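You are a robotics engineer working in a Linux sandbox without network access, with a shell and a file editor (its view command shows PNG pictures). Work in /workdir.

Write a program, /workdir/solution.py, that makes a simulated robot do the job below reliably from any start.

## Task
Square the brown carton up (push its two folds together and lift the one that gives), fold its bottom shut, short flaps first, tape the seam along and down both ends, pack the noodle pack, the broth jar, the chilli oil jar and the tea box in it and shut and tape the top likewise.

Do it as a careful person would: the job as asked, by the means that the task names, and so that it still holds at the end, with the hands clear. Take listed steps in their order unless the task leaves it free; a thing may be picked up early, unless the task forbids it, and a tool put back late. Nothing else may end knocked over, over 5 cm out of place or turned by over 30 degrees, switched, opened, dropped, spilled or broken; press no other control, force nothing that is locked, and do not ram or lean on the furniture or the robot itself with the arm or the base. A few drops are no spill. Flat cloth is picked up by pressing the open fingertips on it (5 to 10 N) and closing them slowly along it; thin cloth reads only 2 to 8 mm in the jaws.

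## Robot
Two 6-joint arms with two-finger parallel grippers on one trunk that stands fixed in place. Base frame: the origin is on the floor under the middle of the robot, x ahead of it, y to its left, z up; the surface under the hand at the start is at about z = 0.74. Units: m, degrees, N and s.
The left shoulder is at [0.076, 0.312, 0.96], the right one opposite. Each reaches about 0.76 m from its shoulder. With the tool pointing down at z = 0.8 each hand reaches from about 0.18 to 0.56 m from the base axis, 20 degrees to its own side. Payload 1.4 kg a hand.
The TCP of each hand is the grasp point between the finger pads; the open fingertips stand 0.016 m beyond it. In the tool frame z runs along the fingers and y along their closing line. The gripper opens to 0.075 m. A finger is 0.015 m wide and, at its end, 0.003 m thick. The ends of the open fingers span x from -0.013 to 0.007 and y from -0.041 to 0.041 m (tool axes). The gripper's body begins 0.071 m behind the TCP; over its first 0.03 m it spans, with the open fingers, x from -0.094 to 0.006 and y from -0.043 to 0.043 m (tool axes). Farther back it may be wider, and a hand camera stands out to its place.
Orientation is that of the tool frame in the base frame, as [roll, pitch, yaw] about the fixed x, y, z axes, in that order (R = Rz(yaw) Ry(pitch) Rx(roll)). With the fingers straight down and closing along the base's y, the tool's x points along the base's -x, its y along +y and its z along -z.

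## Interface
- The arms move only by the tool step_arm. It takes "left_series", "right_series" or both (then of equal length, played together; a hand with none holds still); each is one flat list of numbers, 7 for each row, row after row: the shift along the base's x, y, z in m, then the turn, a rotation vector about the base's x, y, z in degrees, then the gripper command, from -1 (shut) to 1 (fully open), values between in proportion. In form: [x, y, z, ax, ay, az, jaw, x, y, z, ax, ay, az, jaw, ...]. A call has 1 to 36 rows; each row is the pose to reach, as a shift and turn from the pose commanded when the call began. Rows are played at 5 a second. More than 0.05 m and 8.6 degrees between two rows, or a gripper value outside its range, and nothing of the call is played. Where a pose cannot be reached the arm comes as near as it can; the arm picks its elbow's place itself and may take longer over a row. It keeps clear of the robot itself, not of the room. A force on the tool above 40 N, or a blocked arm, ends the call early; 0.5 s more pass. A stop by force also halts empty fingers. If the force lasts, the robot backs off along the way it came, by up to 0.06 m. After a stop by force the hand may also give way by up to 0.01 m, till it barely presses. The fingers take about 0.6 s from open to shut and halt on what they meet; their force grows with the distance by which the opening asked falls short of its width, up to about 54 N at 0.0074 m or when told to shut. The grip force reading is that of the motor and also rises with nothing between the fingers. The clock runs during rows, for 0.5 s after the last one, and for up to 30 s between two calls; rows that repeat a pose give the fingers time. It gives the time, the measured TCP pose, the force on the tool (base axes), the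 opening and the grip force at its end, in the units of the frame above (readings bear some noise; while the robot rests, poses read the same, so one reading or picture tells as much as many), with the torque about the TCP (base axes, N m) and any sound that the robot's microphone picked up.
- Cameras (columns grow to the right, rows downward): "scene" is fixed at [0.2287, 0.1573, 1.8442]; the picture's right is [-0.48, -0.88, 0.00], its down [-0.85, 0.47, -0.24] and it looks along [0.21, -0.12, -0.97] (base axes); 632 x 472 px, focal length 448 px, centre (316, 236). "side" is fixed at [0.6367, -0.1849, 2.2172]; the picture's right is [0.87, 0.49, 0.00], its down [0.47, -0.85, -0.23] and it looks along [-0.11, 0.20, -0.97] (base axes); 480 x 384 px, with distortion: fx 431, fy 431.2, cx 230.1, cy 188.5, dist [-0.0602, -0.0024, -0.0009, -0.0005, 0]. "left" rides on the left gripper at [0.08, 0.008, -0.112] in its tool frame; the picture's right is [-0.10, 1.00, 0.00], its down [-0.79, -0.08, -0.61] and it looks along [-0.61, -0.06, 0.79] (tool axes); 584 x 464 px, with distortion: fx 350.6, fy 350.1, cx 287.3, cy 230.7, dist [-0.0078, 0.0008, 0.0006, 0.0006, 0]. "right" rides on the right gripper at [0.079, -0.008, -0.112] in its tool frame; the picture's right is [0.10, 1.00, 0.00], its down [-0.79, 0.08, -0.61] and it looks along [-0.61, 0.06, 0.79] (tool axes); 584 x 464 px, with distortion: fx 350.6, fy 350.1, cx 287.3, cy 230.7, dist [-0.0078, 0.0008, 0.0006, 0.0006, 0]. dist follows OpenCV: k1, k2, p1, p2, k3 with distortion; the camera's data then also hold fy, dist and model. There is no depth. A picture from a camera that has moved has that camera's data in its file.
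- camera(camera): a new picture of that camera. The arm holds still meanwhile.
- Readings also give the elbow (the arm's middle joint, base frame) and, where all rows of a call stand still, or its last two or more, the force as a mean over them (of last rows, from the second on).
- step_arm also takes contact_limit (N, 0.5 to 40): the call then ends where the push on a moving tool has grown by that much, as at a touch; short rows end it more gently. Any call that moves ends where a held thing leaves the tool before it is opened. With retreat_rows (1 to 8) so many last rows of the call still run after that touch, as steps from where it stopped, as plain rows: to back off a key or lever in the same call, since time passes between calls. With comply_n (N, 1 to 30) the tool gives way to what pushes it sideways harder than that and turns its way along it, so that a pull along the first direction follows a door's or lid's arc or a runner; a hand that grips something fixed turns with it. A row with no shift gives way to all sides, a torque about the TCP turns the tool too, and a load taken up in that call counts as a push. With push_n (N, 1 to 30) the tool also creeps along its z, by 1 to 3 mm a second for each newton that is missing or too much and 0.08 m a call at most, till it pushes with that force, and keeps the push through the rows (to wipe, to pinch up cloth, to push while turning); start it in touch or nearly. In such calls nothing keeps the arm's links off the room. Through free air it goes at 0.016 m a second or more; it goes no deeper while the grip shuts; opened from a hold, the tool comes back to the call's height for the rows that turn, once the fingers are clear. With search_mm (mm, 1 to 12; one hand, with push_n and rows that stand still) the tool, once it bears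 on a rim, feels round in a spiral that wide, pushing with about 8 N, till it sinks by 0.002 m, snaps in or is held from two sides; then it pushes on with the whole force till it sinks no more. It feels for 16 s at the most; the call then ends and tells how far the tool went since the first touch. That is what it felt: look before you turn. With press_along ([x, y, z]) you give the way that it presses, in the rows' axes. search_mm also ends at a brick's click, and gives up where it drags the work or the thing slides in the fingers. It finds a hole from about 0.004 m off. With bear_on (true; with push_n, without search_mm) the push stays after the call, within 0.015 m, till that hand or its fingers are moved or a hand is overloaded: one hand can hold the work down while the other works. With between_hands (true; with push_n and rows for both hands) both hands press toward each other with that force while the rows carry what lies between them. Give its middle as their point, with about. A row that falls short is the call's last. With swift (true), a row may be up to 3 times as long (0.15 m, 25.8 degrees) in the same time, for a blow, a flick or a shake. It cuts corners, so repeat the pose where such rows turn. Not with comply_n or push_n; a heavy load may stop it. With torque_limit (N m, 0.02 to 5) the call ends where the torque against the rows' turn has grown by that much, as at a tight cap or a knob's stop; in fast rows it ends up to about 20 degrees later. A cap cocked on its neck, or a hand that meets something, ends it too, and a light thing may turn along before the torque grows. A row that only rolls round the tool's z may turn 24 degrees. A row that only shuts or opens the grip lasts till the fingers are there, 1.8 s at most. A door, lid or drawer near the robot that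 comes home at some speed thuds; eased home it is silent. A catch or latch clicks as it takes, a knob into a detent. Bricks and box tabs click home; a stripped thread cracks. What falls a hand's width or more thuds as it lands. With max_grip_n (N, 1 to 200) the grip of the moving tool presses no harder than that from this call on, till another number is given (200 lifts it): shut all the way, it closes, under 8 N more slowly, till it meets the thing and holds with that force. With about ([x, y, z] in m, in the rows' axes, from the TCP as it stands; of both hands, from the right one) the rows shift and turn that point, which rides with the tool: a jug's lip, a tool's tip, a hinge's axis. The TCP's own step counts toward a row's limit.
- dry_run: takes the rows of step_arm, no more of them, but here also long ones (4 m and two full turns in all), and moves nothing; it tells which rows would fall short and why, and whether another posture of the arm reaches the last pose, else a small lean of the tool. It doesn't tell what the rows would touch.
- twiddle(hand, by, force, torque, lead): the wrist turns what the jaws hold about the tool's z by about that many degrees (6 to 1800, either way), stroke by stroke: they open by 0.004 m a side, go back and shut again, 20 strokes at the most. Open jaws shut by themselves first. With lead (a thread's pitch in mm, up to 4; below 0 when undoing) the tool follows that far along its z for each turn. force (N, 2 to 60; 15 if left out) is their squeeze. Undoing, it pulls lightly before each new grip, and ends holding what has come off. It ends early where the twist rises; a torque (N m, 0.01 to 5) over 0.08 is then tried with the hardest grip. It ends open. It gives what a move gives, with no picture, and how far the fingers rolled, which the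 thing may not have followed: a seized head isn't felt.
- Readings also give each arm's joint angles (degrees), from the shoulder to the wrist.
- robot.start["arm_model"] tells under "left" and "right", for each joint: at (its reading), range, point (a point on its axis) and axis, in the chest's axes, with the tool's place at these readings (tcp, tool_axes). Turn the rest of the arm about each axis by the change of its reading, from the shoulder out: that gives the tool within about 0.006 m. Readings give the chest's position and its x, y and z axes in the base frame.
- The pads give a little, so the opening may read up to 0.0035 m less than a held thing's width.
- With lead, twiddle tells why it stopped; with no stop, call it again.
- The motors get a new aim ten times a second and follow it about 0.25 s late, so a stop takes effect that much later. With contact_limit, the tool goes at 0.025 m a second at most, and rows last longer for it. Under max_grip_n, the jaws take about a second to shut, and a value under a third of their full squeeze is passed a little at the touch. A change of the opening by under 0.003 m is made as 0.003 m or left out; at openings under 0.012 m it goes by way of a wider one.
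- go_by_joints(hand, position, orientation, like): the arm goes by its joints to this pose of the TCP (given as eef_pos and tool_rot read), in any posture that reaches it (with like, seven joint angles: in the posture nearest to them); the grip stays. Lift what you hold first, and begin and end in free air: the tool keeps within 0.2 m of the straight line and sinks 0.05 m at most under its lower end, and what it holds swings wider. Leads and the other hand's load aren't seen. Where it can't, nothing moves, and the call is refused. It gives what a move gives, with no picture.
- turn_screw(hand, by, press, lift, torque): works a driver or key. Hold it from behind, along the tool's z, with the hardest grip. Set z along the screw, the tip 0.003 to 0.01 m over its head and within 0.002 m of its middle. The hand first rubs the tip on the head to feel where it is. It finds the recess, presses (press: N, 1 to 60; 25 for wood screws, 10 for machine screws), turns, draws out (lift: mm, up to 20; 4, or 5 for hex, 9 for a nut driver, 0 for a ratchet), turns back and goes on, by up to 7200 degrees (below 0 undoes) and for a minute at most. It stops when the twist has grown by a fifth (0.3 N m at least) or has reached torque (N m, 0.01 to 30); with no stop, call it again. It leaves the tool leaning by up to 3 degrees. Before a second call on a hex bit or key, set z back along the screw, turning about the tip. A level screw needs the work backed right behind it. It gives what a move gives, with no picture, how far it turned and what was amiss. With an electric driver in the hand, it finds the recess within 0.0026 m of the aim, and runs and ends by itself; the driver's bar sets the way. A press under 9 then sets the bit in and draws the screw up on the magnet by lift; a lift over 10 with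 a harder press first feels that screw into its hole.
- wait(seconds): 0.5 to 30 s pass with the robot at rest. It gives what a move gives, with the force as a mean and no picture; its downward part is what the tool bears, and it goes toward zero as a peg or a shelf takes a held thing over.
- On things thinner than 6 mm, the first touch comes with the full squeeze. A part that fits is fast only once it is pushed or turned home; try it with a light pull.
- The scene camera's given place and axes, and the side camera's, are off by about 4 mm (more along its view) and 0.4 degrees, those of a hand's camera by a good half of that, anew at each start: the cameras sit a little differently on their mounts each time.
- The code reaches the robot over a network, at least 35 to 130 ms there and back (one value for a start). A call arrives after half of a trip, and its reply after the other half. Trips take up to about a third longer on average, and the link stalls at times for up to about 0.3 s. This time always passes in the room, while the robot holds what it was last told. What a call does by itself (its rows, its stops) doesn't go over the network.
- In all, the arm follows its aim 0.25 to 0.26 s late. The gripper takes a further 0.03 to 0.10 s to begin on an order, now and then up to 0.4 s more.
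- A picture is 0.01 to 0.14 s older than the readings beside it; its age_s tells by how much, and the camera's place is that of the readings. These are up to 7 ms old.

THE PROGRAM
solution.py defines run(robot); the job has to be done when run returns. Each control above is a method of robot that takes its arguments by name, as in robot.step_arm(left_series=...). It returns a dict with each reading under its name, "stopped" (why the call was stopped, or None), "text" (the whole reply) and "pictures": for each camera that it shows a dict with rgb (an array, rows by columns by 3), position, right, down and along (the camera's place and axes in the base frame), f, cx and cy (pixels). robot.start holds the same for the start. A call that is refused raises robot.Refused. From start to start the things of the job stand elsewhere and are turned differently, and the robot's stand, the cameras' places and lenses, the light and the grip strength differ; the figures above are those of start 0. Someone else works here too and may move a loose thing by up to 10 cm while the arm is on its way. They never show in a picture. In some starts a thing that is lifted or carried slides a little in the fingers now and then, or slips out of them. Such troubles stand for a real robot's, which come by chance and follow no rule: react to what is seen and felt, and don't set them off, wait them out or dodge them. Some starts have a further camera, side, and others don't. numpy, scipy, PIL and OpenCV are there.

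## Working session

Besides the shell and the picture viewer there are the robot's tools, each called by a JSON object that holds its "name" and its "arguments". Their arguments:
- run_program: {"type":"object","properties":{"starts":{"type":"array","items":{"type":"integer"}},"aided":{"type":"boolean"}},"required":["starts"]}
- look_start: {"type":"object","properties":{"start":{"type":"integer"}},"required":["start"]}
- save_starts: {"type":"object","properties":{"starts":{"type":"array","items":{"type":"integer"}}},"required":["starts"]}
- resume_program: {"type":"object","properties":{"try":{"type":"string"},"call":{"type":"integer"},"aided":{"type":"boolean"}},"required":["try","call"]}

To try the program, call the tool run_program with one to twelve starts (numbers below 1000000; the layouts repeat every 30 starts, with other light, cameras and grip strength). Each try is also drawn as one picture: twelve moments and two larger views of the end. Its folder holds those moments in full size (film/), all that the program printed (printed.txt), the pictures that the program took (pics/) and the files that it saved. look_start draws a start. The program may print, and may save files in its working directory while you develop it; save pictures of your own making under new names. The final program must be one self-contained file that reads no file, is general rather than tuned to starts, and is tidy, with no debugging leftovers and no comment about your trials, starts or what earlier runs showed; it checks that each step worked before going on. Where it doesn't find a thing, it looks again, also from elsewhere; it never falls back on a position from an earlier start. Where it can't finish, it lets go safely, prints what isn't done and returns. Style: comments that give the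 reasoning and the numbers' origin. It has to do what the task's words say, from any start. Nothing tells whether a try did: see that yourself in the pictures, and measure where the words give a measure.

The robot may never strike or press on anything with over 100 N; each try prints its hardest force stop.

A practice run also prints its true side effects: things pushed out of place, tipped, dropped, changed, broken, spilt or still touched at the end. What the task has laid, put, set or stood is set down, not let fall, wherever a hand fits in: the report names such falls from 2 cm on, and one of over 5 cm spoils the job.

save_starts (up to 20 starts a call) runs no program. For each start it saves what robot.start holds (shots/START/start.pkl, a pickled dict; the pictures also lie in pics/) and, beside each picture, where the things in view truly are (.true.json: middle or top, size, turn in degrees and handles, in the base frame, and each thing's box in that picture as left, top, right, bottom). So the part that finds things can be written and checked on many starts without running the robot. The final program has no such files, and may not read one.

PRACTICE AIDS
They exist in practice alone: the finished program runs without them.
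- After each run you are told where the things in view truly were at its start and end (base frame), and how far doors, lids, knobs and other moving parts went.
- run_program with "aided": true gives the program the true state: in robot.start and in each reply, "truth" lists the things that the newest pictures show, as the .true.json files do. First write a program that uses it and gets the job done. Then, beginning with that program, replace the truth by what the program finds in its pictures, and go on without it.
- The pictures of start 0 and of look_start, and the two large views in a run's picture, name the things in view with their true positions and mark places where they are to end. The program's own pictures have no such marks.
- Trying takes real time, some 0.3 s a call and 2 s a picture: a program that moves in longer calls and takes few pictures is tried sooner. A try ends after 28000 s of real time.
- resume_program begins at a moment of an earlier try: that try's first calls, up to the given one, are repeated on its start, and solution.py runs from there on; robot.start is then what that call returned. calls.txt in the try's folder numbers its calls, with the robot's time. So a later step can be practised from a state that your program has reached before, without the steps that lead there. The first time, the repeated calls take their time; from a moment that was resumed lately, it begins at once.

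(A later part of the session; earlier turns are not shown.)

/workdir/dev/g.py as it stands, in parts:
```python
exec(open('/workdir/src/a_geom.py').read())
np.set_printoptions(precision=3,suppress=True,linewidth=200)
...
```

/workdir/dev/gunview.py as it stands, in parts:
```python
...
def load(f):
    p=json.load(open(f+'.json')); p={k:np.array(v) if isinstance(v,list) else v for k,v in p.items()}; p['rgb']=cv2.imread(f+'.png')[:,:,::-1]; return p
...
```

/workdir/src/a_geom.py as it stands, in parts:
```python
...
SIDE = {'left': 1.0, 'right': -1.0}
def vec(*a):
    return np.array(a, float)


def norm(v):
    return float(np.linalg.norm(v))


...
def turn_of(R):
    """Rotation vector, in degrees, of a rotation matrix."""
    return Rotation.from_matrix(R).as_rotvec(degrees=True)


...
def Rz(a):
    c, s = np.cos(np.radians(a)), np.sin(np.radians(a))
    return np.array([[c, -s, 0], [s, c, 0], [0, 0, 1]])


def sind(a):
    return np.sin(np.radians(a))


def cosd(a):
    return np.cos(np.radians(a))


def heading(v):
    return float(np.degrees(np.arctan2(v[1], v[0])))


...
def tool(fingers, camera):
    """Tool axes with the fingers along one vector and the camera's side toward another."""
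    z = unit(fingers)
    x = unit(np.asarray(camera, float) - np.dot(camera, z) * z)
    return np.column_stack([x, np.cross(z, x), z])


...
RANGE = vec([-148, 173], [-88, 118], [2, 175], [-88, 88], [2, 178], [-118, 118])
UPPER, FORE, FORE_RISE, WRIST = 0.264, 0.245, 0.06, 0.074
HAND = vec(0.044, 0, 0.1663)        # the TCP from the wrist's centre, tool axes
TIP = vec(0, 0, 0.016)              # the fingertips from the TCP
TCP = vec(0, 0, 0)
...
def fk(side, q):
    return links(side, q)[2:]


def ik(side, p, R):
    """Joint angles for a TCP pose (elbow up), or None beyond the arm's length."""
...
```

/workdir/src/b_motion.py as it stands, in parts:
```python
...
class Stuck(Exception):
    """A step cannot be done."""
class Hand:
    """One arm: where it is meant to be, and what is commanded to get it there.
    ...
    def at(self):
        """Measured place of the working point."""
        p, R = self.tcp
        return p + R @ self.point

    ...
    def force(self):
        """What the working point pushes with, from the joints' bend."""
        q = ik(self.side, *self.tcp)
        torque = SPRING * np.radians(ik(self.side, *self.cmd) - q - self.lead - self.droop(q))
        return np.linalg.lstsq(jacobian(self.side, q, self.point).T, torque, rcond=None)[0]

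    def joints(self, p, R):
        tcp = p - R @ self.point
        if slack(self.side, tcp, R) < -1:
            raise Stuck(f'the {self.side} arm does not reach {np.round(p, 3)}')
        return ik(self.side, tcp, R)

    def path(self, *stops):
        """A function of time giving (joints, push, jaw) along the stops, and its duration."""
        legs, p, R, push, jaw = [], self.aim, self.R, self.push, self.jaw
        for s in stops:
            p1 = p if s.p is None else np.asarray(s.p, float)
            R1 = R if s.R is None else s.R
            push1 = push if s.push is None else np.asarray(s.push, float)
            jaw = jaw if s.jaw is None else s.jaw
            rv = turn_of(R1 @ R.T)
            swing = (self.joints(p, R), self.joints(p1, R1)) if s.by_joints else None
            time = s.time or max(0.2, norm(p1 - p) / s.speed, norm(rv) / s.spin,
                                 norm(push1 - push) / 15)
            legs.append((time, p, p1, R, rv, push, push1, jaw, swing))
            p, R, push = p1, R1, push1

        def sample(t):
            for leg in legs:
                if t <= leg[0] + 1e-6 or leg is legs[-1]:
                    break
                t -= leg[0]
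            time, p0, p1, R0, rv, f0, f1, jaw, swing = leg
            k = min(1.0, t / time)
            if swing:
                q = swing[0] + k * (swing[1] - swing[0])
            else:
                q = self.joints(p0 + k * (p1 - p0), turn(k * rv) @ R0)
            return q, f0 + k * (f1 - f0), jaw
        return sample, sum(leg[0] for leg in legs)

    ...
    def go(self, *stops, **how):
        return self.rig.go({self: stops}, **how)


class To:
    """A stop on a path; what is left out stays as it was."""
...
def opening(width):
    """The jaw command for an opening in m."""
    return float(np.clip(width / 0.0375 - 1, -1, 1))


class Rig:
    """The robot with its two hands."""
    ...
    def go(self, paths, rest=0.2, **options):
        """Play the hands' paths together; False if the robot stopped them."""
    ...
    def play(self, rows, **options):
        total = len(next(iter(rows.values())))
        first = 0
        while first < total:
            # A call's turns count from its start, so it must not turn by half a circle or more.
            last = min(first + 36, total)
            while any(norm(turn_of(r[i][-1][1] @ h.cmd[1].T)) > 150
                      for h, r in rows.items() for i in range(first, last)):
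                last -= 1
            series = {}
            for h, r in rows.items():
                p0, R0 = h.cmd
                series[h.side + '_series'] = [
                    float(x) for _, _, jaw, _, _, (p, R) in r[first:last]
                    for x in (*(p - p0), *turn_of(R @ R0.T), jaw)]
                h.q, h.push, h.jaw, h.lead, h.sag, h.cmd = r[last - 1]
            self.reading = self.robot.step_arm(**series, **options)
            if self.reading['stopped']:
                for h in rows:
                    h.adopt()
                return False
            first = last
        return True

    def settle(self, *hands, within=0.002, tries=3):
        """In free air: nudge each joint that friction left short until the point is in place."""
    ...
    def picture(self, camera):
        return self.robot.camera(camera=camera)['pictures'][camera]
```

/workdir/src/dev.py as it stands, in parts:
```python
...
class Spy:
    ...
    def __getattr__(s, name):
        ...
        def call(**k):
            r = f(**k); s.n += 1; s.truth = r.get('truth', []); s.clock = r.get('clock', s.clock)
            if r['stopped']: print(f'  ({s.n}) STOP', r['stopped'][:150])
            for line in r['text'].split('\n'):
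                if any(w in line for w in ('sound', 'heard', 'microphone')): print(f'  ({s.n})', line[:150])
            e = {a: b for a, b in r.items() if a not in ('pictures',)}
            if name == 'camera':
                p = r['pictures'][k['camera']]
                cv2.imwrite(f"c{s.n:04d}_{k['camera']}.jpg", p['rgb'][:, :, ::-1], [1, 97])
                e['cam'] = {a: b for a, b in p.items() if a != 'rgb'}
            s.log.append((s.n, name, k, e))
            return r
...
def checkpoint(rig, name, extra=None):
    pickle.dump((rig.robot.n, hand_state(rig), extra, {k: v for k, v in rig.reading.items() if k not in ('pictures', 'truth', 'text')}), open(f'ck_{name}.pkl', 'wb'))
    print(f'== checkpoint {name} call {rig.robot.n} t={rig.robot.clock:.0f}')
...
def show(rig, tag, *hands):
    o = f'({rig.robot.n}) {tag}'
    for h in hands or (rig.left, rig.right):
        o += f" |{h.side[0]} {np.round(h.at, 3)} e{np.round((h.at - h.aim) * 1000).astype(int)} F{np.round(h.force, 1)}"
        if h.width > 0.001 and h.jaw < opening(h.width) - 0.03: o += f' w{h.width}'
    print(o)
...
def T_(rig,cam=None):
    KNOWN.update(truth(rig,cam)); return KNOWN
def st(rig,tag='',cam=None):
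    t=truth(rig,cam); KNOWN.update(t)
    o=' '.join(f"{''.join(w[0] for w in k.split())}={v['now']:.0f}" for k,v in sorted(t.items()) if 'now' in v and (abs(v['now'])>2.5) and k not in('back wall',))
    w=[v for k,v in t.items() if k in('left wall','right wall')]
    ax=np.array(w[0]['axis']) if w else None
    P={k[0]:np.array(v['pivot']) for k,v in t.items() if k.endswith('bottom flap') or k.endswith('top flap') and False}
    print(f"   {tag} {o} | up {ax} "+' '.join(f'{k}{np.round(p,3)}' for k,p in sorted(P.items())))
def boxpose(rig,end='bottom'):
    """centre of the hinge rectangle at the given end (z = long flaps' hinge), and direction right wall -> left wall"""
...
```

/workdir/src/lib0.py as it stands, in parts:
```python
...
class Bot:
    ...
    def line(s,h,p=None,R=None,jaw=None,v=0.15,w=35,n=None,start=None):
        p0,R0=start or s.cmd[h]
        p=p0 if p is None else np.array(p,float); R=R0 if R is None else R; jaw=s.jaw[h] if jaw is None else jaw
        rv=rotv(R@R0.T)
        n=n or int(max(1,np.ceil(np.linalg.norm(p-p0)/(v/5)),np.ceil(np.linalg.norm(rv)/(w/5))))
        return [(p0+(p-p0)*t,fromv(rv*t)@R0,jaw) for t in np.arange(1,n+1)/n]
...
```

View /workdir/runs/024_start0/film.png

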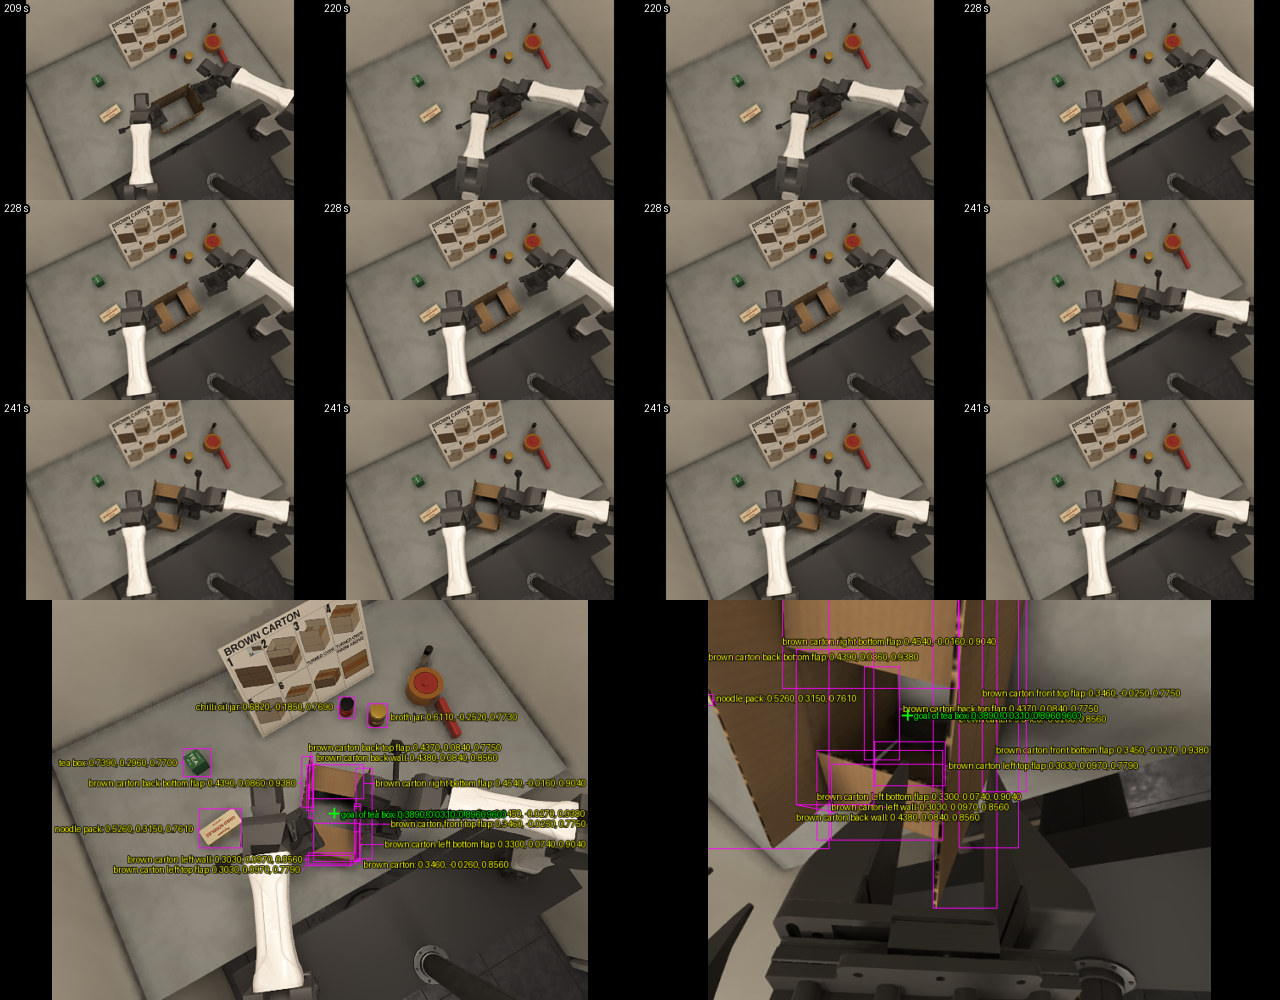

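View /workdir/start0/pics/000_scene.png

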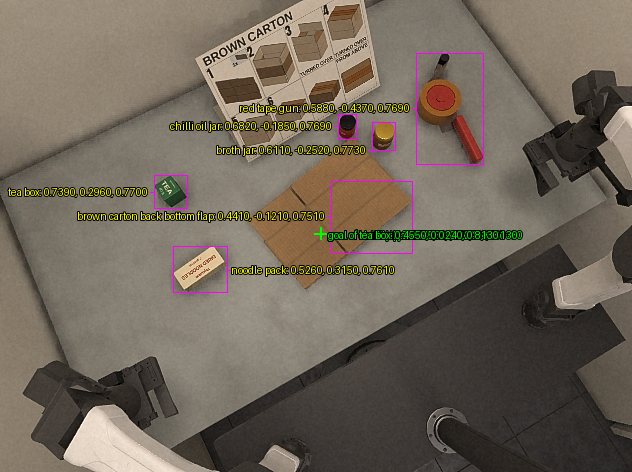

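```bash
cd /workdir; python3 - <<'E'
s=open('src/b_motion.py').read()
old=s[s.index("    def joints(self, p, R):"):s.index("    def path(self, *stops):")]
new='''    def joints(self, p, R):
        """Joint angles that bring the working point to p; at the edge of reach the tool leans."""
        tcp = p - R @ self.point
        q = ik(self.side, tcp, R)
        if q is not None and (LIMITS[0] <= q).all() and (q <= LIMITS[1]).all():
            return q

        def miss(q):
            there, axes = fk(self.side, q)
            return np.r_[5000 * (there + axes @ self.point - p), turn_of(axes @ R.T)]
        first = np.clip(self.q if q is None else q, LIMITS[0] + 0.1, LIMITS[1] - 0.1)
        fit = least_squares(miss, first, bounds=LIMITS, xtol=1e-5)
        if norm(fit.fun) > 40:
            raise Stuck(f'the {self.side} arm does not reach {np.round(p, 3)}')
        return fit.x

'''
s=s.replace(old,new); open('src/b_motion.py','w').write(s)
s=open('src/a_geom.py').read()
s=s.replace("UPPER, FORE, FORE_RISE","""# Paths keep 2 degrees from the joints' ends, and the elbow from stretching out (13.8 degrees).
LIMITS = (np.maximum(RANGE[:, 0] + 2, vec(-180, -180, 24, -180, -180, -180)), RANGE[:, 1] - 2)
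UPPER, FORE, FORE_RISE""",1); open('src/a_geom.py','w').write(s)
E
cat > src/r6.py <<'E'
def lean(out,lam,cam=None,extra=0*Z):
    return tool(-Z-np.tan(np.radians(lam))*out-extra,out if cam is None else cam)
def main(rig, extra):
    L,R=rig.left,rig.right; H=(L,R); T_(rig,'scene'); C,a=boxpose(rig); sg=lambda h:SIDE[h.side]
    n=np.cross(a,Z); R.point=TCP; C1=vec(.40,.02,C[2])
    grab=lambda c,b:(c-np.cross(b,Z)*.072+.05*Z,lean(-b,0))
    p,Rp=grab(C,a); R.go(To(p+.05*Z,Rp,jaw=opening(.05)),To(p,speed=.06),To(jaw=-1,time=1.2),max_grip_n=20)
    st_=[(C+(C1-C)*k,Rz(k*(145-heading(a)))@a) for k in (.33,.66,1)]; b=st_[-1][1]
    R.go(*[To(*grab(c,b),spin=20) for c,b in st_]); rig.settle(R); show(rig,'moved',R); st(rig)
    R.go(To(jaw=opening(.04),time=.8),To(R.aim+.045*Z,speed=.06)); R.point=TIP
    st(rig,'','scene'); C,d=boxpose(rig)
    if norm(C-C1)>.04: C,d=C1,b
    n=np.cross(d,Z); print(C,heading(d))
    arc=lambda h,th,r=.054:C+sg(h)*n*(.072-r*sind(th)+.005*cosd(th))+Z*(r*cosd(th)+.005*sind(th))
    nrm=lambda h,th:-sg(h)*n*cosd(th)-Z*sind(th)
    ori=lambda h,th:lean(n,45-th/9,d,.5*d) if h is L else lean(-n,45-th/9)
    rig.go({h:[To(C+sg(h)*n*.13+.07*Z,ori(h,0),jaw=-1 if h is L else opening(.04)),To(arc(h,0)+sg(h)*n*.04),To(arc(h,0)+sg(h)*n*.012)] for h in H}); rig.settle(*H)
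    checkpoint(rig,'long0',(C,d,n))
    F=2
    for th in (15,30,45,60,75,90,90):
        rig.go({h:[To(arc(h,th),ori(h,th),push=F*nrm(h,th),speed=.04)] for h in H},rest=.2); show(rig,f'th{th}'); st(rig)
        F=np.clip(np.mean([h.force@nrm(h,th) for h in H])+1,1,14)
    rig.picture('scene')
    rig.go({h:[To(arc(h,th),push=f*nrm(h,th),speed=.05) for th,f in ((70,2),(50,0),(25,0))]+[To(arc(h,25)+.03*Z+sg(h)*n*.07)] for h in H},rest=1); st(rig,'rel','scene')
    checkpoint(rig,'long',(C,d,n))
E
./mk r6.py 023 short; python3 dev/stub.py | tail -3
```

```text
resume 023_start0 111
   rel bbf=-3 lbf=82 lw=87 rbf=81 rw=87 | up [0. 0. 1.] b[ 0.426 -0.004  0.902] f[ 0.282 -0.002  0.902] l[0.351 0.109 0.898] r[ 0.357 -0.115  0.898]
== checkpoint long call 132 t=228
slack 112r:0 113r:11 116r:2 118l:-6 118r:5 130l:8
```

{"name": "resume_program", "arguments": {"try": "runs/023_start0", "call": 111, "aided": true}}

```text
start 0: the program ran to its end; ended at 261 s after 22 calls; force stops 0; side effects: none; picture: runs/025_start0/film.png
truly, at the start (base frame, m): brown carton middle [0.494, 0.032, 0.742], turned -79.0 degrees; noodle pack middle [0.526, 0.315, 0.761], turned 98.0 degrees; brown carton inside top [0.455, 0.024, 0.813], turned -79.0 degrees; broth jar middle [0.611, -0.252, 0.773], turned -84.0 degrees; chilli oil jar middle [0.682, -0.185, 0.769], turned -12.0 degrees; tea box middle [0.739, 0.296, 0.77], turned -172.0 degrees; red tape gun middle [0.588, -0.437, 0.769], turned -8.0 degrees; brown carton right bottom flap middle [0.453, -0.16, 0.744], turned to -0.0 degrees (shut 90.0, open 0.0); brown carton back bottom flap middle [0.441, -0.121, 0.751], turned to 0.0 degrees (shut 90.0, open 0.0)
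truly, at the end (base frame, m): brown carton middle [0.268, -0.034, 0.856], turned -77.0 degrees; noodle pack middle [0.526, 0.315, 0.761], turned 98.0 degrees; brown carton inside top [0.338, -0.017, 0.896], turned -77.0 degrees; broth jar middle [0.611, -0.252, 0.773], turned -84.0 degrees; chilli oil jar middle [0.682, -0.185, 0.769], turned -12.0 degrees; tea box middle [0.739, 0.296, 0.77], turned -172.0 degrees; brown carton right bottom flap middle [0.358, -0.094, 0.904], turned to 80.7 degrees (shut 90.0, open 0.0); brown carton front bottom flap middle [0.267, -0.034, 0.938], turned to -1.3 degrees (shut 90.0, open 0.0); brown carton back bottom flap middle [0.411, -0.006, 0.938], turned to -3.1 degrees (shut 90.0, open 0.0); brown carton right wall middle [0.365, -0.129, 0.856], turned to 87.1 degrees (shut 90.0, open 0.0); brown carton left bottom flap middle [0.319, 0.054, 0.904], turned to 81.5 degrees (shut 90.0, open 0.0); brown carton back wall middle [0.409, -0.007, 0.856], turned to 92.9 degrees (shut 90.0, open 0.0); brown carton left wall middle [0.313, 0.089, 0.856], turned to 87.1 degrees (shut 90.0, open 0.0); brown carton right top flap middle [0.364, -0.129, 0.779], turned to 0.6 degrees (shut 90.0, open 0.0); brown carton front top flap middle [0.269, -0.033, 0.775], turned to 1.7 degrees (shut 90.0, open 0.0); brown carton back top flap middle [0.41, -0.007, 0.775], turned to -0.6 degrees (shut 90.0, open 0.0)
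truly, parts that move: brown carton right bottom flap turns from 90 (shut) to 0 (open) degrees: -0 at the start, -0 to 80.9 on the way, 80.7 at the end; brown carton back bottom flap turns from 90 (shut) to 0 (open) degrees: 0 at the start, -3.3 to 0 on the way, -3.1 at the end; brown carton left bottom flap turns from 90 (shut) to 0 (open) degrees: 81.5 at the start, 81.5 to 81.5 on the way, 81.5 at the end; brown carton left wall turns from 90 (shut) to 0 (open) degrees: 87.3 at the start, 87.1 to 87.3 on the way, 87.1 at the end; brown carton right wall turns from 90 (shut) to 0 (open) degrees: 87.3 at the start, 87.1 to 87.3 on the way, 87.1 at the end; brown carton front bottom flap turns from 90 (shut) to 0 (open) degrees: -1.3 at the start, -4.5 to -1.3 on the way, -1.3 at the end; brown carton left top flap turns from 90 (shut) to 0 (open) degrees: -0.3 at the start, -0.3 to -0.3 on the way, -0.3 at the end; brown carton right top flap turns from 90 (shut) to 0 (open) degrees: 0.6 at the start, 0.6 to 0.6 on the way, 0.6 at the end
d |r [ 0.356 -0.041  0.99 ] e[-2 -2 38] F[ -9.8  -9.7 -12. ]
    bbf=-3 lbf=82 lw=87 rbf=81 rw=87 | up [0. 0. 1.] b[ 0.426 -0.004  0.902] f[ 0.282 -0.002  0.902] l[0.351 0.109 0.898] r[ 0.357 -0.115  0.898]
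    bbf=-3 lbf=82 lw=87 rbf=81 rw=87 | up [0. 0. 1.] b[ 0.426 -0.004  0.902] f[ 0.282 -0.002  0.902] l[0.351 0.109 0.898] r[ 0.357 -0.115  0.898]
[0.4   0.02  0.902] 145.0
== checkpoint long0 call 123 t=248
(124) th15 |l [0.429 0.067 0.959] e[-7 -4  4] F[ 1.6 -1.8 -1.4] |r [ 0.37  -0.034  0.966] e[ 6 -2 11] F[-3.2 -2.3 -2.3]
    bbf=-3 lbf=82 lw=87 rbf=81 rw=87 | up [0. 0. 1.] b[ 0.421 -0.006  0.902] f[ 0.278 -0.005  0.902] l[0.345 0.106 0.898] r[ 0.354 -0.117  0.898]
(125) th30 |l [0.424 0.06  0.953] e[-4 -1  2] F[ 1.2 -1.3 -1.2] |r [ 0.375 -0.026  0.958] e[ 4 -5  6] F[-3.6 -3.2 -1.7]
    lbf=82 lw=87 rbf=81 rw=87 | up [0. 0. 1.] b[ 0.418 -0.006  0.902] f[ 0.274 -0.007  0.902] l[0.34  0.105 0.898] r[ 0.352 -0.118  0.898]
(126) th45 |l [0.418 0.05  0.945] e[-4  0  1] F[ 1.3 -1.5 -1.4] |r [ 0.381 -0.018  0.948] e[ 2 -7  4] F[-2.9 -2.7 -1.6]
    lbf=82 lw=87 rbf=81 rw=87 | up [0. 0. 1.] b[ 0.412 -0.007  0.902] f[ 0.269 -0.011  0.902] l[0.333 0.102 0.898] r[ 0.348 -0.121  0.898]
(127) th60 |l [0.413 0.044 0.932] e[-3  1 -1] F[ 1.9 -2.  -1.4] |r [ 0.385 -0.011  0.937] e[ 1 -9  4] F[-2.8 -2.1 -2. ]
    lbf=82 lw=87 rbf=81 rw=87 | up [0. 0. 1.] b[ 0.408 -0.005  0.902] f[ 0.264 -0.014  0.902] l[0.324 0.102 0.898] r[ 0.348 -0.121  0.898]
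(128) th75 |l [0.408 0.04  0.916] e[-4  3 -5] F[ 2.1 -2.5 -1.6] |r [ 0.385 -0.009  0.92 ] e[ -3 -12   0] F[-0.9 -0.7 -2.9]
    lbf=82 lw=87 rbf=81 rw=87 | up [0. 0. 1.] b[ 0.412 -0.005  0.902] f[ 0.271 -0.032  0.902] l[0.315 0.091 0.898] r[ 0.367 -0.127  0.898]
(129) th90 |l [0.413 0.042 0.904] e[ 3  8 -3] F[ 0.2 -2.3 -3.5] |r [ 0.384 -0.011  0.913] e[ -6 -16   6] F[ 0.8  0.  -7.9]
    bbf=-3 lbf=82 lw=87 rbf=81 rw=87 | up [0. 0. 1.] b[ 0.412 -0.004  0.902] f[ 0.272 -0.033  0.902] l[0.315 0.09  0.898] r[ 0.369 -0.127  0.898]
(130) th90 |l [0.414 0.044 0.9  ] e[ 3 10 -7] F[ 0.8 -2.6 -6.8] |r [ 0.376 -0.014  0.906] e[-13 -19  -1] F[  0.6  -1.3 -10.2]
    bbf=-3 fbf=-4 lbf=82 lw=87 rbf=81 rw=87 | up [0. 0. 1.] b[ 0.411 -0.005  0.902] f[ 0.27  -0.033  0.902] l[0.313 0.09  0.898] r[ 0.367 -0.127  0.898]
   rel bbf=-3 lbf=82 lw=87 rbf=81 rw=87 | up [0. 0. 1.] b[ 0.409 -0.007  0.902] f[ 0.268 -0.034  0.902] l[0.313 0.089 0.898] r[ 0.364 -0.129  0.898]
== checkpoint long call 133 t=261
slack 112r:0 113r:11 117r:2 119l:-6 119r:4 131l:8
```

```bash
cd /workdir; head -5 runs/025_start0/printed.txt; tail -25 runs/025_start0/calls.txt | cut -c1-150 | head -8; python3 - <<'E'
import pickle,numpy as np
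for n,name,k,e in pickle.load(open('runs/025_start0/log.pkl','rb'))[:6]:
    print(n,name,e.get('right_eef_pos'),e.get('right_tool_rot'),e.get('right_joint angles'),e['stopped'],e.get('right_width'))
E
```

```text
(117) moved |r [ 0.356 -0.041  0.99 ] e[-2 -2 38] F[ -9.8  -9.7 -12. ]
    bbf=-3 lbf=82 lw=87 rbf=81 rw=87 | up [0. 0. 1.] b[ 0.426 -0.004  0.902] f[ 0.282 -0.002  0.902] l[0.351 0.109 0.898] r[ 0.357 -0.115  0.898]
    bbf=-3 lbf=82 lw=87 rbf=81 rw=87 | up [0. 0. 1.] b[ 0.426 -0.004  0.902] f[ 0.282 -0.002  0.902] l[0.351 0.109 0.898] r[ 0.357 -0.115  0.898]
[0.4   0.02  0.902] 145.0
== checkpoint long0 call 123 t=248
109 224.1 s camera
110 228.1 s step_arm
111 228.2 s camera
112 228.5 s camera
113 230.5 s step_arm
114 234.2 s step_arm
115 235.2 s step_arm
116 236.2 s step_arm
112 camera None None None None None
113 step_arm [0.2871, -0.015, 1.0029] [-179.5, 1.8, -88.0] [55.3, 28.2, 0.0, 63.7, 86.3, 89.4, -36.6] None 0.0501
114 step_arm [0.3644, -0.0474, 0.9966] [179.9, 0.2, -35.3] [45.9, 26.6, 0.0, 67.9, 85.7, 89.8, -98.8] None 0.0
115 step_arm [0.3686, -0.0409, 0.9972] [-178.3, -0.1, -34.9] [46.1, 26.5, 0.0, 67.9, 83.9, 89.8, -99.0] None 0.0
116 step_arm [0.3602, -0.0423, 0.9881] [179.8, 0.0, -35.1] [47.0, 26.5, 0.0, 70.0, 83.8, 90.0, -97.9] None 0.0
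117 step_arm [0.3564, -0.0412, 0.9898] [-179.9, -0.1, -35.0] [47.5, 25.7, 0.0, 70.7, 83.5, 90.1, -97.5] None 0.0
```

View /workdir/runs/025_start0/film.png

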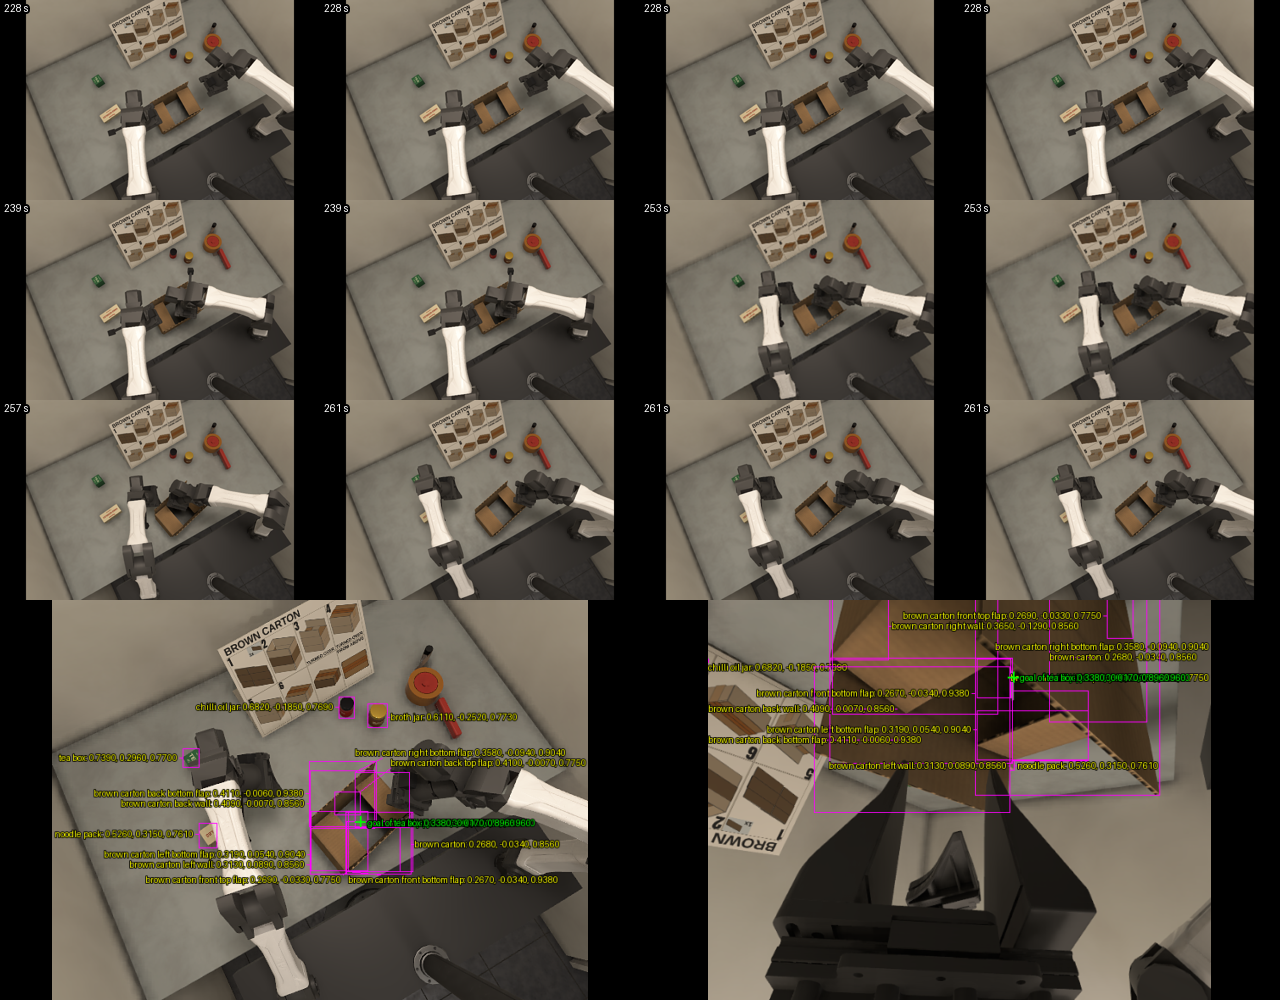

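```bash
cd /workdir; python3 - <<'E'
import pickle,numpy as np
for n,name,k,e in pickle.load(open('runs/025_start0/log.pkl','rb'))[1:3]:
    print(n,name,len(k['right_series'])//7); print(e['text'][:900]); print(np.round(np.array(k['right_series']).reshape(-1,7),3))
E
```

```text
113 step_arm 18
clock: 230.5
left_eef_pos: [0.3494, 0.1725, 1.025]
left_tool_rot: [-179.8, 19.8, 89.8]
left_contact_force: [-0.8, -1.7, -2.4]
left_ft_torque: [0.08, -0.06, 0.08]
left_width: 0.04
left_grasp_force: 0.2
left_joint angles: [21.2, 7.5, 0.0, 85.3, 80.0, 71.5, -67.8]
left_elbow: [0.1109, 0.2801, 1.222]
right_eef_pos: [0.2871, -0.015, 1.0029]
right_tool_rot: [-179.5, 1.8, -88.0]
right_contact_force: [-4.4, -6.7, -5.2]
right_ft_torque: [0.1, 0.01, 0.03]
right_width: 0.0501
right_grasp_force: 0.0
right_joint angles: [55.3, 28.2, 0.0, 63.7, 86.3, 89.4, -36.6]
right_elbow: [0.142, -0.1809, 1.1929]
right hand out of reach, approached as far as the arm can: row 7 (row 7: the arm would meet the other arm; short by 0.014 m and 1.0 degrees)
right joints allow a turn about the tool's z of: [160.0, -80.0]
chest position: [-0.0001, 0.0001, 0.9601]
chest axes: [[1.0, 0.0, 0.0], [0.0, 1.0, 0.0], [0.0, 0.0, 1
[[-4.0000e-03  2.9000e-02 -1.4000e-02 -4.5770e+00  4.2600e-01 -4.1100e-01
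   3.3300e-01]
 [-1.4000e-02  5.7000e-02 -1.7000e-02 -7.6240e+00  3.1800e-01 -1.8400e-01
   3.3300e-01]
 [-2.9000e-02  8.0000e-02 -2.1000e-02 -1.1517e+01  1.2040e+00  1.4100e-01
   3.3300e-01]
 [-4.0000e-02  1.0700e-01 -2.5000e-02 -1.4660e+01  1.0260e+00  3.9900e-01
   3.3300e-01]
 [-5.0000e-02  1.3400e-01 -2.8000e-02 -1.7793e+01  8.5600e-01  6.5900e-01
   3.3300e-01]
 [-6.0000e-02  1.6000e-01 -3.2000e-02 -2.0181e+01  9.0000e-02  8.4400e-01
   3.3300e-01]
 [-6.5000e-02  1.7100e-01 -4.0000e-02 -2.1299e+01 -4.8000e-02  9.5100e-01
   3.3300e-01]
 [-6.5000e-02  1.7100e-01 -5.8000e-02 -2.2159e+01  1.0490e+00  9.4000e-01
   3.3300e-01]
 [-6.5000e-02  1.7100e-01 -6.1000e-02 -2.0866e+01  2.0700e-01  7.8800e-01
   3.3300e-01]
 [-6.5000e-02  1.7100e-01 -6.9000e-02 -2.0489e+01 -3.8000e-02  7.4400e-01
   3.3300e-01]
 [-6.5000e-02  1.7100e-01 -7.8000e-02 -2.0489e+01 -3.8000e-02  7.4400e-01
  -1.0000e+00]
 [-6.5000e-02  1.7100e-01 -7.8000e-02 -2.0489e+01 -3.8000e-02  7.4400e-01
  -1.0000e+00]
 [-6.5000e-02  1.7100e-01 -7.8000e-02 -2.0489e+01 -3.8000e-02  7.4400e-01
  -1.0000e+00]
 [-6.5000e-02  1.7100e-01 -7.8000e-02 -2.0489e+01 -3.8000e-02  7.4400e-01
  -1.0000e+00]
 [-6.5000e-02  1.7100e-01 -7.8000e-02 -2.0489e+01 -3.8000e-02  7.4400e-01
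  -1.0000e+00]
 [-6.5000e-02  1.7100e-01 -7.8000e-02 -2.0489e+01 -3.8000e-02  7.4400e-01
  -1.0000e+00]
 [-6.5000e-02  1.7100e-01 -7.8000e-02 -2.0489e+01 -3.8000e-02  7.4400e-01
  -1.0000e+00]
 [-6.5000e-02  1.7100e-01 -7.8000e-02 -2.0489e+01 -3.8000e-02  7.4400e-01
  -1.0000e+00]]
114 step_arm 15
clock: 234.2
left_eef_pos: [0.3496, 0.1723, 1.0254]
left_tool_rot: [-179.9, 19.8, 89.8]
left_contact_force: [0.0, -0.2, -2.9]
left_ft_torque: [0.06, -0.05, 0.08]
left_width: 0.04
left_grasp_force: 0.0
left_joint angles: [21.2, 7.4, 0.0, 85.2, 80.1, 71.5, -67.8]
left_elbow: [0.1103, 0.2802, 1.222]
right_eef_pos: [0.3644, -0.0474, 0.9966]
right_tool_rot: [179.9, 0.2, -35.3]
right_contact_force: [-2.7, -2.4, -3.7]
right_ft_torque: [0.06, -0.03, -0.07]
right_width: 0.0
right_grasp_force: 6.8
right_joint angles: [45.9, 26.6, 0.0, 67.9, 85.7, 89.8, -98.8]
right_elbow: [0.156, -0.2012, 1.1959]
right joints allow a turn about the tool's z of: [20.0, -10.0]
chest position: [-0.0001, 0.0001, 0.9601]
chest axes: [[1.0, 0.0, 0.0], [0.0, 1.0, 0.0], [0.0, 0.0, 1.0]]
[[ 7.0000e-03 -5.0000e-03  0.0000e+00 -7.4000e-02 -5.1000e-02  4.4750e+00
  -1.0000e+00]
 [ 1.1000e-02 -8.0000e-03  0.0000e+00 -1.3300e-01 -9.2000e-02  8.2930e+00
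  -1.0000e+00]
 [ 1.5000e-02 -1.1000e-02  0.0000e+00 -1.9300e-01 -1.3200e-01  1.2112e+01
  -1.0000e+00]
 [ 2.0000e-02 -1.4000e-02  0.0000e+00 -2.5400e-01 -1.7100e-01  1.5930e+01
  -1.0000e+00]
 [ 2.4000e-02 -1.7000e-02  0.0000e+00 -3.1600e-01 -2.1100e-01  1.9748e+01
  -1.0000e+00]
 [ 3.0000e-02 -1.9000e-02  0.0000e+00 -3.8000e-01 -2.5100e-01  2.3567e+01
  -1.0000e+00]
 [ 3.5000e-02 -2.2000e-02  0.0000e+00 -4.4500e-01 -2.9000e-01  2.7385e+01
  -1.0000e+00]
 [ 4.1000e-02 -2.5000e-02  0.0000e+00 -5.1000e-01 -3.2800e-01  3.1203e+01
  -1.0000e+00]
 [ 4.6000e-02 -2.7000e-02  0.0000e+00 -5.7700e-01 -3.6500e-01  3.5022e+01
  -1.0000e+00]
 [ 5.3000e-02 -2.9000e-02  0.0000e+00 -6.4500e-01 -4.0200e-01  3.8840e+01
  -1.0000e+00]
 [ 5.9000e-02 -3.1000e-02  0.0000e+00 -7.1300e-01 -4.3700e-01  4.2659e+01
  -1.0000e+00]
 [ 6.6000e-02 -3.2000e-02  0.0000e+00 -7.8300e-01 -4.7200e-01  4.6477e+01
  -1.0000e+00]
 [ 7.4000e-02 -3.3000e-02  0.0000e+00 -8.5300e-01 -5.0500e-01  5.0295e+01
  -1.0000e+00]
 [ 8.1000e-02 -3.4000e-02  1.0000e-03 -9.2400e-01 -5.3600e-01  5.4114e+01
  -1.0000e+00]
 [ 8.1000e-02 -3.4000e-02  1.0000e-03 -9.2400e-01 -5.3600e-01  5.4114e+01
  -1.0000e+00]]
```

```bash
cd /workdir; python3 - <<'E'
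s=open('src/b_motion.py').read()
s=s.replace("""            if self.reading['stopped']:
                for h in rows:""","""            if self.reading['stopped'] or 'out of reach' in self.reading['text']:
                for h in rows:""")
open('src/b_motion.py','w').write(s)
s=open('src/dev.py').read()
s=s.replace("('sound', 'heard', 'microphone')","('sound', 'heard', 'microphone', 'out of reach')").replace("print(f'  ({s.n})', line[:150])","print(f'  ({s.n})', line.replace('approached as far as the arm can','')[:170])")
open('src/dev.py','w').write(s)
s=open('src/r6.py').read()
s=s.replace("    p,Rp=grab(C,a);","    L.go(To(vec(.38,.30,1.0)))\n    p,Rp=grab(C,a);")
open('src/r6.py','w').write(s)
E
./mk r6.py 023 short; python3 dev/stub.py | tail -1
```

```text
resume 023_start0 111
slack 112l:1 113r:0 114r:11 117r:2 119l:-10 119r:5 131l:8
```

{"name": "resume_program", "arguments": {"try": "runs/023_start0", "call": 111, "aided": true}}

```text
start 0: the program ran to its end; ended at 263 s after 22 calls; force stops 0; side effects: none; picture: runs/026_start0/film.png
truly, at the start (base frame, m): brown carton middle [0.494, 0.032, 0.742], turned -79.0 degrees; noodle pack middle [0.526, 0.315, 0.761], turned 98.0 degrees; brown carton inside top [0.455, 0.024, 0.813], turned -79.0 degrees; broth jar middle [0.611, -0.252, 0.773], turned -84.0 degrees; chilli oil jar middle [0.682, -0.185, 0.769], turned -12.0 degrees; tea box middle [0.739, 0.296, 0.77], turned -172.0 degrees; red tape gun middle [0.588, -0.437, 0.769], turned -8.0 degrees; brown carton right bottom flap middle [0.453, -0.16, 0.744], turned to -0.0 degrees (shut 90.0, open 0.0); brown carton back bottom flap middle [0.441, -0.121, 0.751], turned to 0.0 degrees (shut 90.0, open 0.0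)
truly, at the end (base frame, m): brown carton middle [0.318, -0.042, 0.856], turned -42.0 degrees; noodle pack middle [0.526, 0.315, 0.761], turned 98.0 degrees; brown carton inside top [0.366, 0.011, 0.896], turned -42.0 degrees; broth jar middle [0.611, -0.252, 0.773], turned -84.0 degrees; chilli oil jar middle [0.682, -0.185, 0.769], turned -12.0 degrees; tea box middle [0.739, 0.296, 0.77], turned -172.0 degrees; brown carton front bottom flap middle [0.321, -0.038, 0.937], turned to 7.6 degrees (shut 90.0, open 0.0); brown carton back bottom flap middle [0.416, 0.062, 0.938], turned to 1.4 degrees (shut 90.0, open 0.0); brown carton right bottom flap middle [0.425, -0.04, 0.904], turned to 80.2 degrees (shut 90.0, open 0.0); brown carton back wall middle [0.417, 0.062, 0.856], turned to 91.8 degrees (shut 90.0, open 0.0); brown carton left bottom flap middle [0.31, 0.061, 0.904], turned to 80.9 degrees (shut 90.0, open 0.0); brown carton right wall middle [0.451, -0.064, 0.856], turned to 88.2 degrees (shut 90.0, open 0.0); brown carton front top flap middle [0.318, -0.042, 0.775], turned to 0.2 degrees (shut 90.0, open 0.0); brown carton left wall middle [0.284, 0.085, 0.856], turned to 88.2 degrees (shut 90.0, open 0.0); brown carton back top flap middle [0.416, 0.062, 0.775], turned to 1.3 degrees (shut 90.0, open 0.0); brown carton right top flap middle [0.45, -0.064, 0.779], turned to 0.6 degrees (shut 90.0, open 0.0)
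truly, parts that move: brown carton right bottom flap turns from 90 (shut) to 0 (open) degrees: -0 at the start, -0 to 80.9 on the way, 80.2 at the end; brown carton back bottom flap turns from 90 (shut) to 0 (open) degrees: 0 at the start, -3.3 to 10.1 on the way, 1.4 at the end; brown carton left bottom flap turns from 90 (shut) to 0 (open) degrees: 81.5 at the start, 80.9 to 82.3 on the way, 80.9 at the end; brown carton left wall turns from 90 (shut) to 0 (open) degrees: 87.3 at the start, 87.3 to 89.6 on the way, 88.2 at the end; brown carton right wall turns from 90 (shut) to 0 (open) degrees: 87.3 at the start, 87.3 to 89.6 on the way, 88.2 at the end; brown carton front bottom flap turns from 90 (shut) to 0 (open) degrees: -1.3 at the start, -1.3 to 20.3 on the way, 7.6 at the end; brown carton left top flap turns from 90 (shut) to 0 (open) degrees: -0.3 at the start, -0.3 to -0.3 on the way, -0.3 at the end; brown carton right top flap turns from 90 (shut) to 0 (open) degrees: 0.6 at the start, 0.6 to 0.6 on the way, 0.6 at the end
 -0.02  1.  ] b[0.441 0.07  0.905] f[ 0.347 -0.039  0.906] l[0.306 0.084 0.906] r[ 0.482 -0.054  0.898]
    bbf=-3 lbf=82 lw=87 rbf=81 rw=87 | up [0. 0. 1.] b[0.437 0.07  0.902] f[ 0.343 -0.039  0.902] l[0.302 0.084 0.898] r[ 0.478 -0.054  0.898]
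[0.39  0.015 0.902] 141.9003281692773
== checkpoint long0 call 123 t=251
(124) th15 |l [0.432 0.069 0.95 ] e[ 3  4 -6] F[-2.3 -2.5  1.1] |r [ 0.346 -0.038  0.946] e[ -6  -4 -10] F[0.5 0.1 2. ]
    bbf=3 fbf=5 lbf=82 lw=88 rbf=81 rw=88 | up [0. 0. 1.] b[0.438 0.067 0.902] f[ 0.343 -0.041  0.902] l[0.304 0.084 0.898] r[ 0.477 -0.058  0.898]
(125) th30 |l [0.431 0.064 0.946] e[10 11 -5] F[-5.3 -3.3 -0.1] |r [ 0.344 -0.037  0.931] e[-16 -13 -20] F[3.3 2.8 1.1]
    bbf=8 fbf=6 lbf=82 lw=88 rbf=81 rw=88 | up [0. 0. 1.] b[0.438 0.067 0.902] f[ 0.344 -0.042  0.902] l[0.304 0.083 0.898] r[ 0.477 -0.058  0.898]
(126) th45 |l [0.432 0.062 0.933] e[ 19  18 -11] F[-5.4 -7.2 -2. ] |r [ 0.341 -0.036  0.917] e[-25 -21 -26] F[ 5.6  5.1 -1.8]
    bbf=10 fbf=11 lbf=82 lw=89 rbf=81 rw=89 | up [0. 0. 1.] b[0.438 0.067 0.902] f[ 0.344 -0.042  0.902] l[0.305 0.083 0.898] r[ 0.477 -0.059  0.898]
(127) th60 |l [0.435 0.063 0.919] e[ 28  26 -15] F[-9.1 -6.7 -4.3] |r [ 0.342 -0.038  0.905] e[-31 -31 -28] F[ 7.   6.8 -7.1]
    bbf=5 fbf=16 lbf=82 lw=89 rbf=81 rw=89 | up [0. 0. 1.] b[0.438 0.067 0.902] f[ 0.345 -0.043  0.902] l[0.305 0.083 0.898] r[ 0.478 -0.059  0.898]
(128) th75 |l [0.437 0.065 0.907] e[ 34  33 -14] F[-7.6 -8.3 -9.2] |r [ 0.342 -0.037  0.9  ] e[-35 -36 -21] F[  5.9   6.5 -14.5]
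    btf=3 fbf=20 lbf=82 lw=90 rbf=81 rw=90 | up [0. 0. 1.] b[0.439 0.069 0.902] f[ 0.347 -0.042  0.902] l[0.307 0.085 0.898] r[ 0.479 -0.058  0.898]
(129) th90 |l [0.441 0.069 0.906] e[40 40 -1] F[ -1.  -11.5 -18.8] |r [ 0.343 -0.034  0.895] e[-36 -35 -12] F[  3.5   3.7 -20.6]
    btf=6 fbf=20 ftf=-5 lbf=82 lw=90 rbf=81 rw=90 | up [0. 0. 1.] b[0.442 0.072 0.902] f[ 0.35  -0.038  0.902] l[0.31  0.089 0.898] r[ 0.482 -0.054  0.898]
(130) th90 |l [0.441 0.069 0.906] e[40 40 -1] F[ -1.  -11.5 -18.9] |r [ 0.343 -0.034  0.895] e[-36 -35 -12] F[  3.4   3.6 -20.5]
    btf=6 fbf=20 ftf=-5 lbf=82 lw=90 rbf=81 rw=90 | up [0. 0. 1.] b[0.442 0.072 0.902] f[ 0.35  -0.038  0.902] l[0.31  0.089 0.898] r[ 0.482 -0.054  0.898]
   rel fbf=8 lbf=81 lw=88 rbf=80 rw=88 | up [0. 0. 1.] b[0.417 0.062 0.902] f[ 0.318 -0.042  0.902] l[0.284 0.085 0.898] r[ 0.45  -0.065  0.898]
== checkpoint long call 133 t=263
slack 112l:1 113r:0 114r:11 117r:2 119l:-13 119r:5 123l:11 131l:5
```

```bash
cd /workdir; cat > src/r7.py <<'E'
def lean(out,lam,cam=None,extra=0*Z):
    return tool(-Z-np.tan(np.radians(lam))*out-extra,out if cam is None else cam)
def main(rig, extra):
    L,R=rig.left,rig.right; H=(L,R); T_(rig,'scene'); C,d,n=extra; sg=lambda h:SIDE[h.side]
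    arc=lambda h,th,r=.056:C+sg(h)*n*(.072-r*sind(th)+.005*cosd(th))+Z*(r*cosd(th)+.005*sind(th))
    nrm=lambda h,th:-sg(h)*n*cosd(th)-Z*sind(th)
    ori=lambda h,th:lean(n,45-th/9,d,.5*d) if h is L else lean(-n,45-th/9)
    F=3; now=0
    for i in range(14):
        th=min(now+14,92)
        rig.go({h:[To(arc(h,th),ori(h,th),push=F*nrm(h,(th+now)/2),speed=.04)] for h in H},rest=.2)
        a,b=.072-(L.at-R.at)@n/2,(L.at[2]+R.at[2])/2-C[2]; r=np.hypot(a,b)
        now=np.degrees(np.arctan2(a,b)+np.arcsin(.005/r))
        show(rig,f'th{th:.0f} F{F:.1f} now{now:.0f} r{r:.3f}'); st(rig)
        F=np.clip(np.mean([h.force@nrm(h,now) for h in H])+(1.2 if now<50 else .3),1,18)
        if now>86: break
    rig.picture('scene'); checkpoint(rig,'long1',(C,d,n))
    rig.go({h:[To(arc(h,th),push=f*nrm(h,th),speed=.05) for th,f in ((70,F*.4),(50,1),(25,0))]+[To(arc(h,25)+.03*Z+sg(h)*n*.07)] for h in H},rest=1); st(rig,'rel','scene')
    checkpoint(rig,'long',(C,d,n))
E
./mk r7.py 026 long0; python3 dev/stub.py | tail -1
```

```text
resume 026_start0 123
slack 124l:11 131l:5
```

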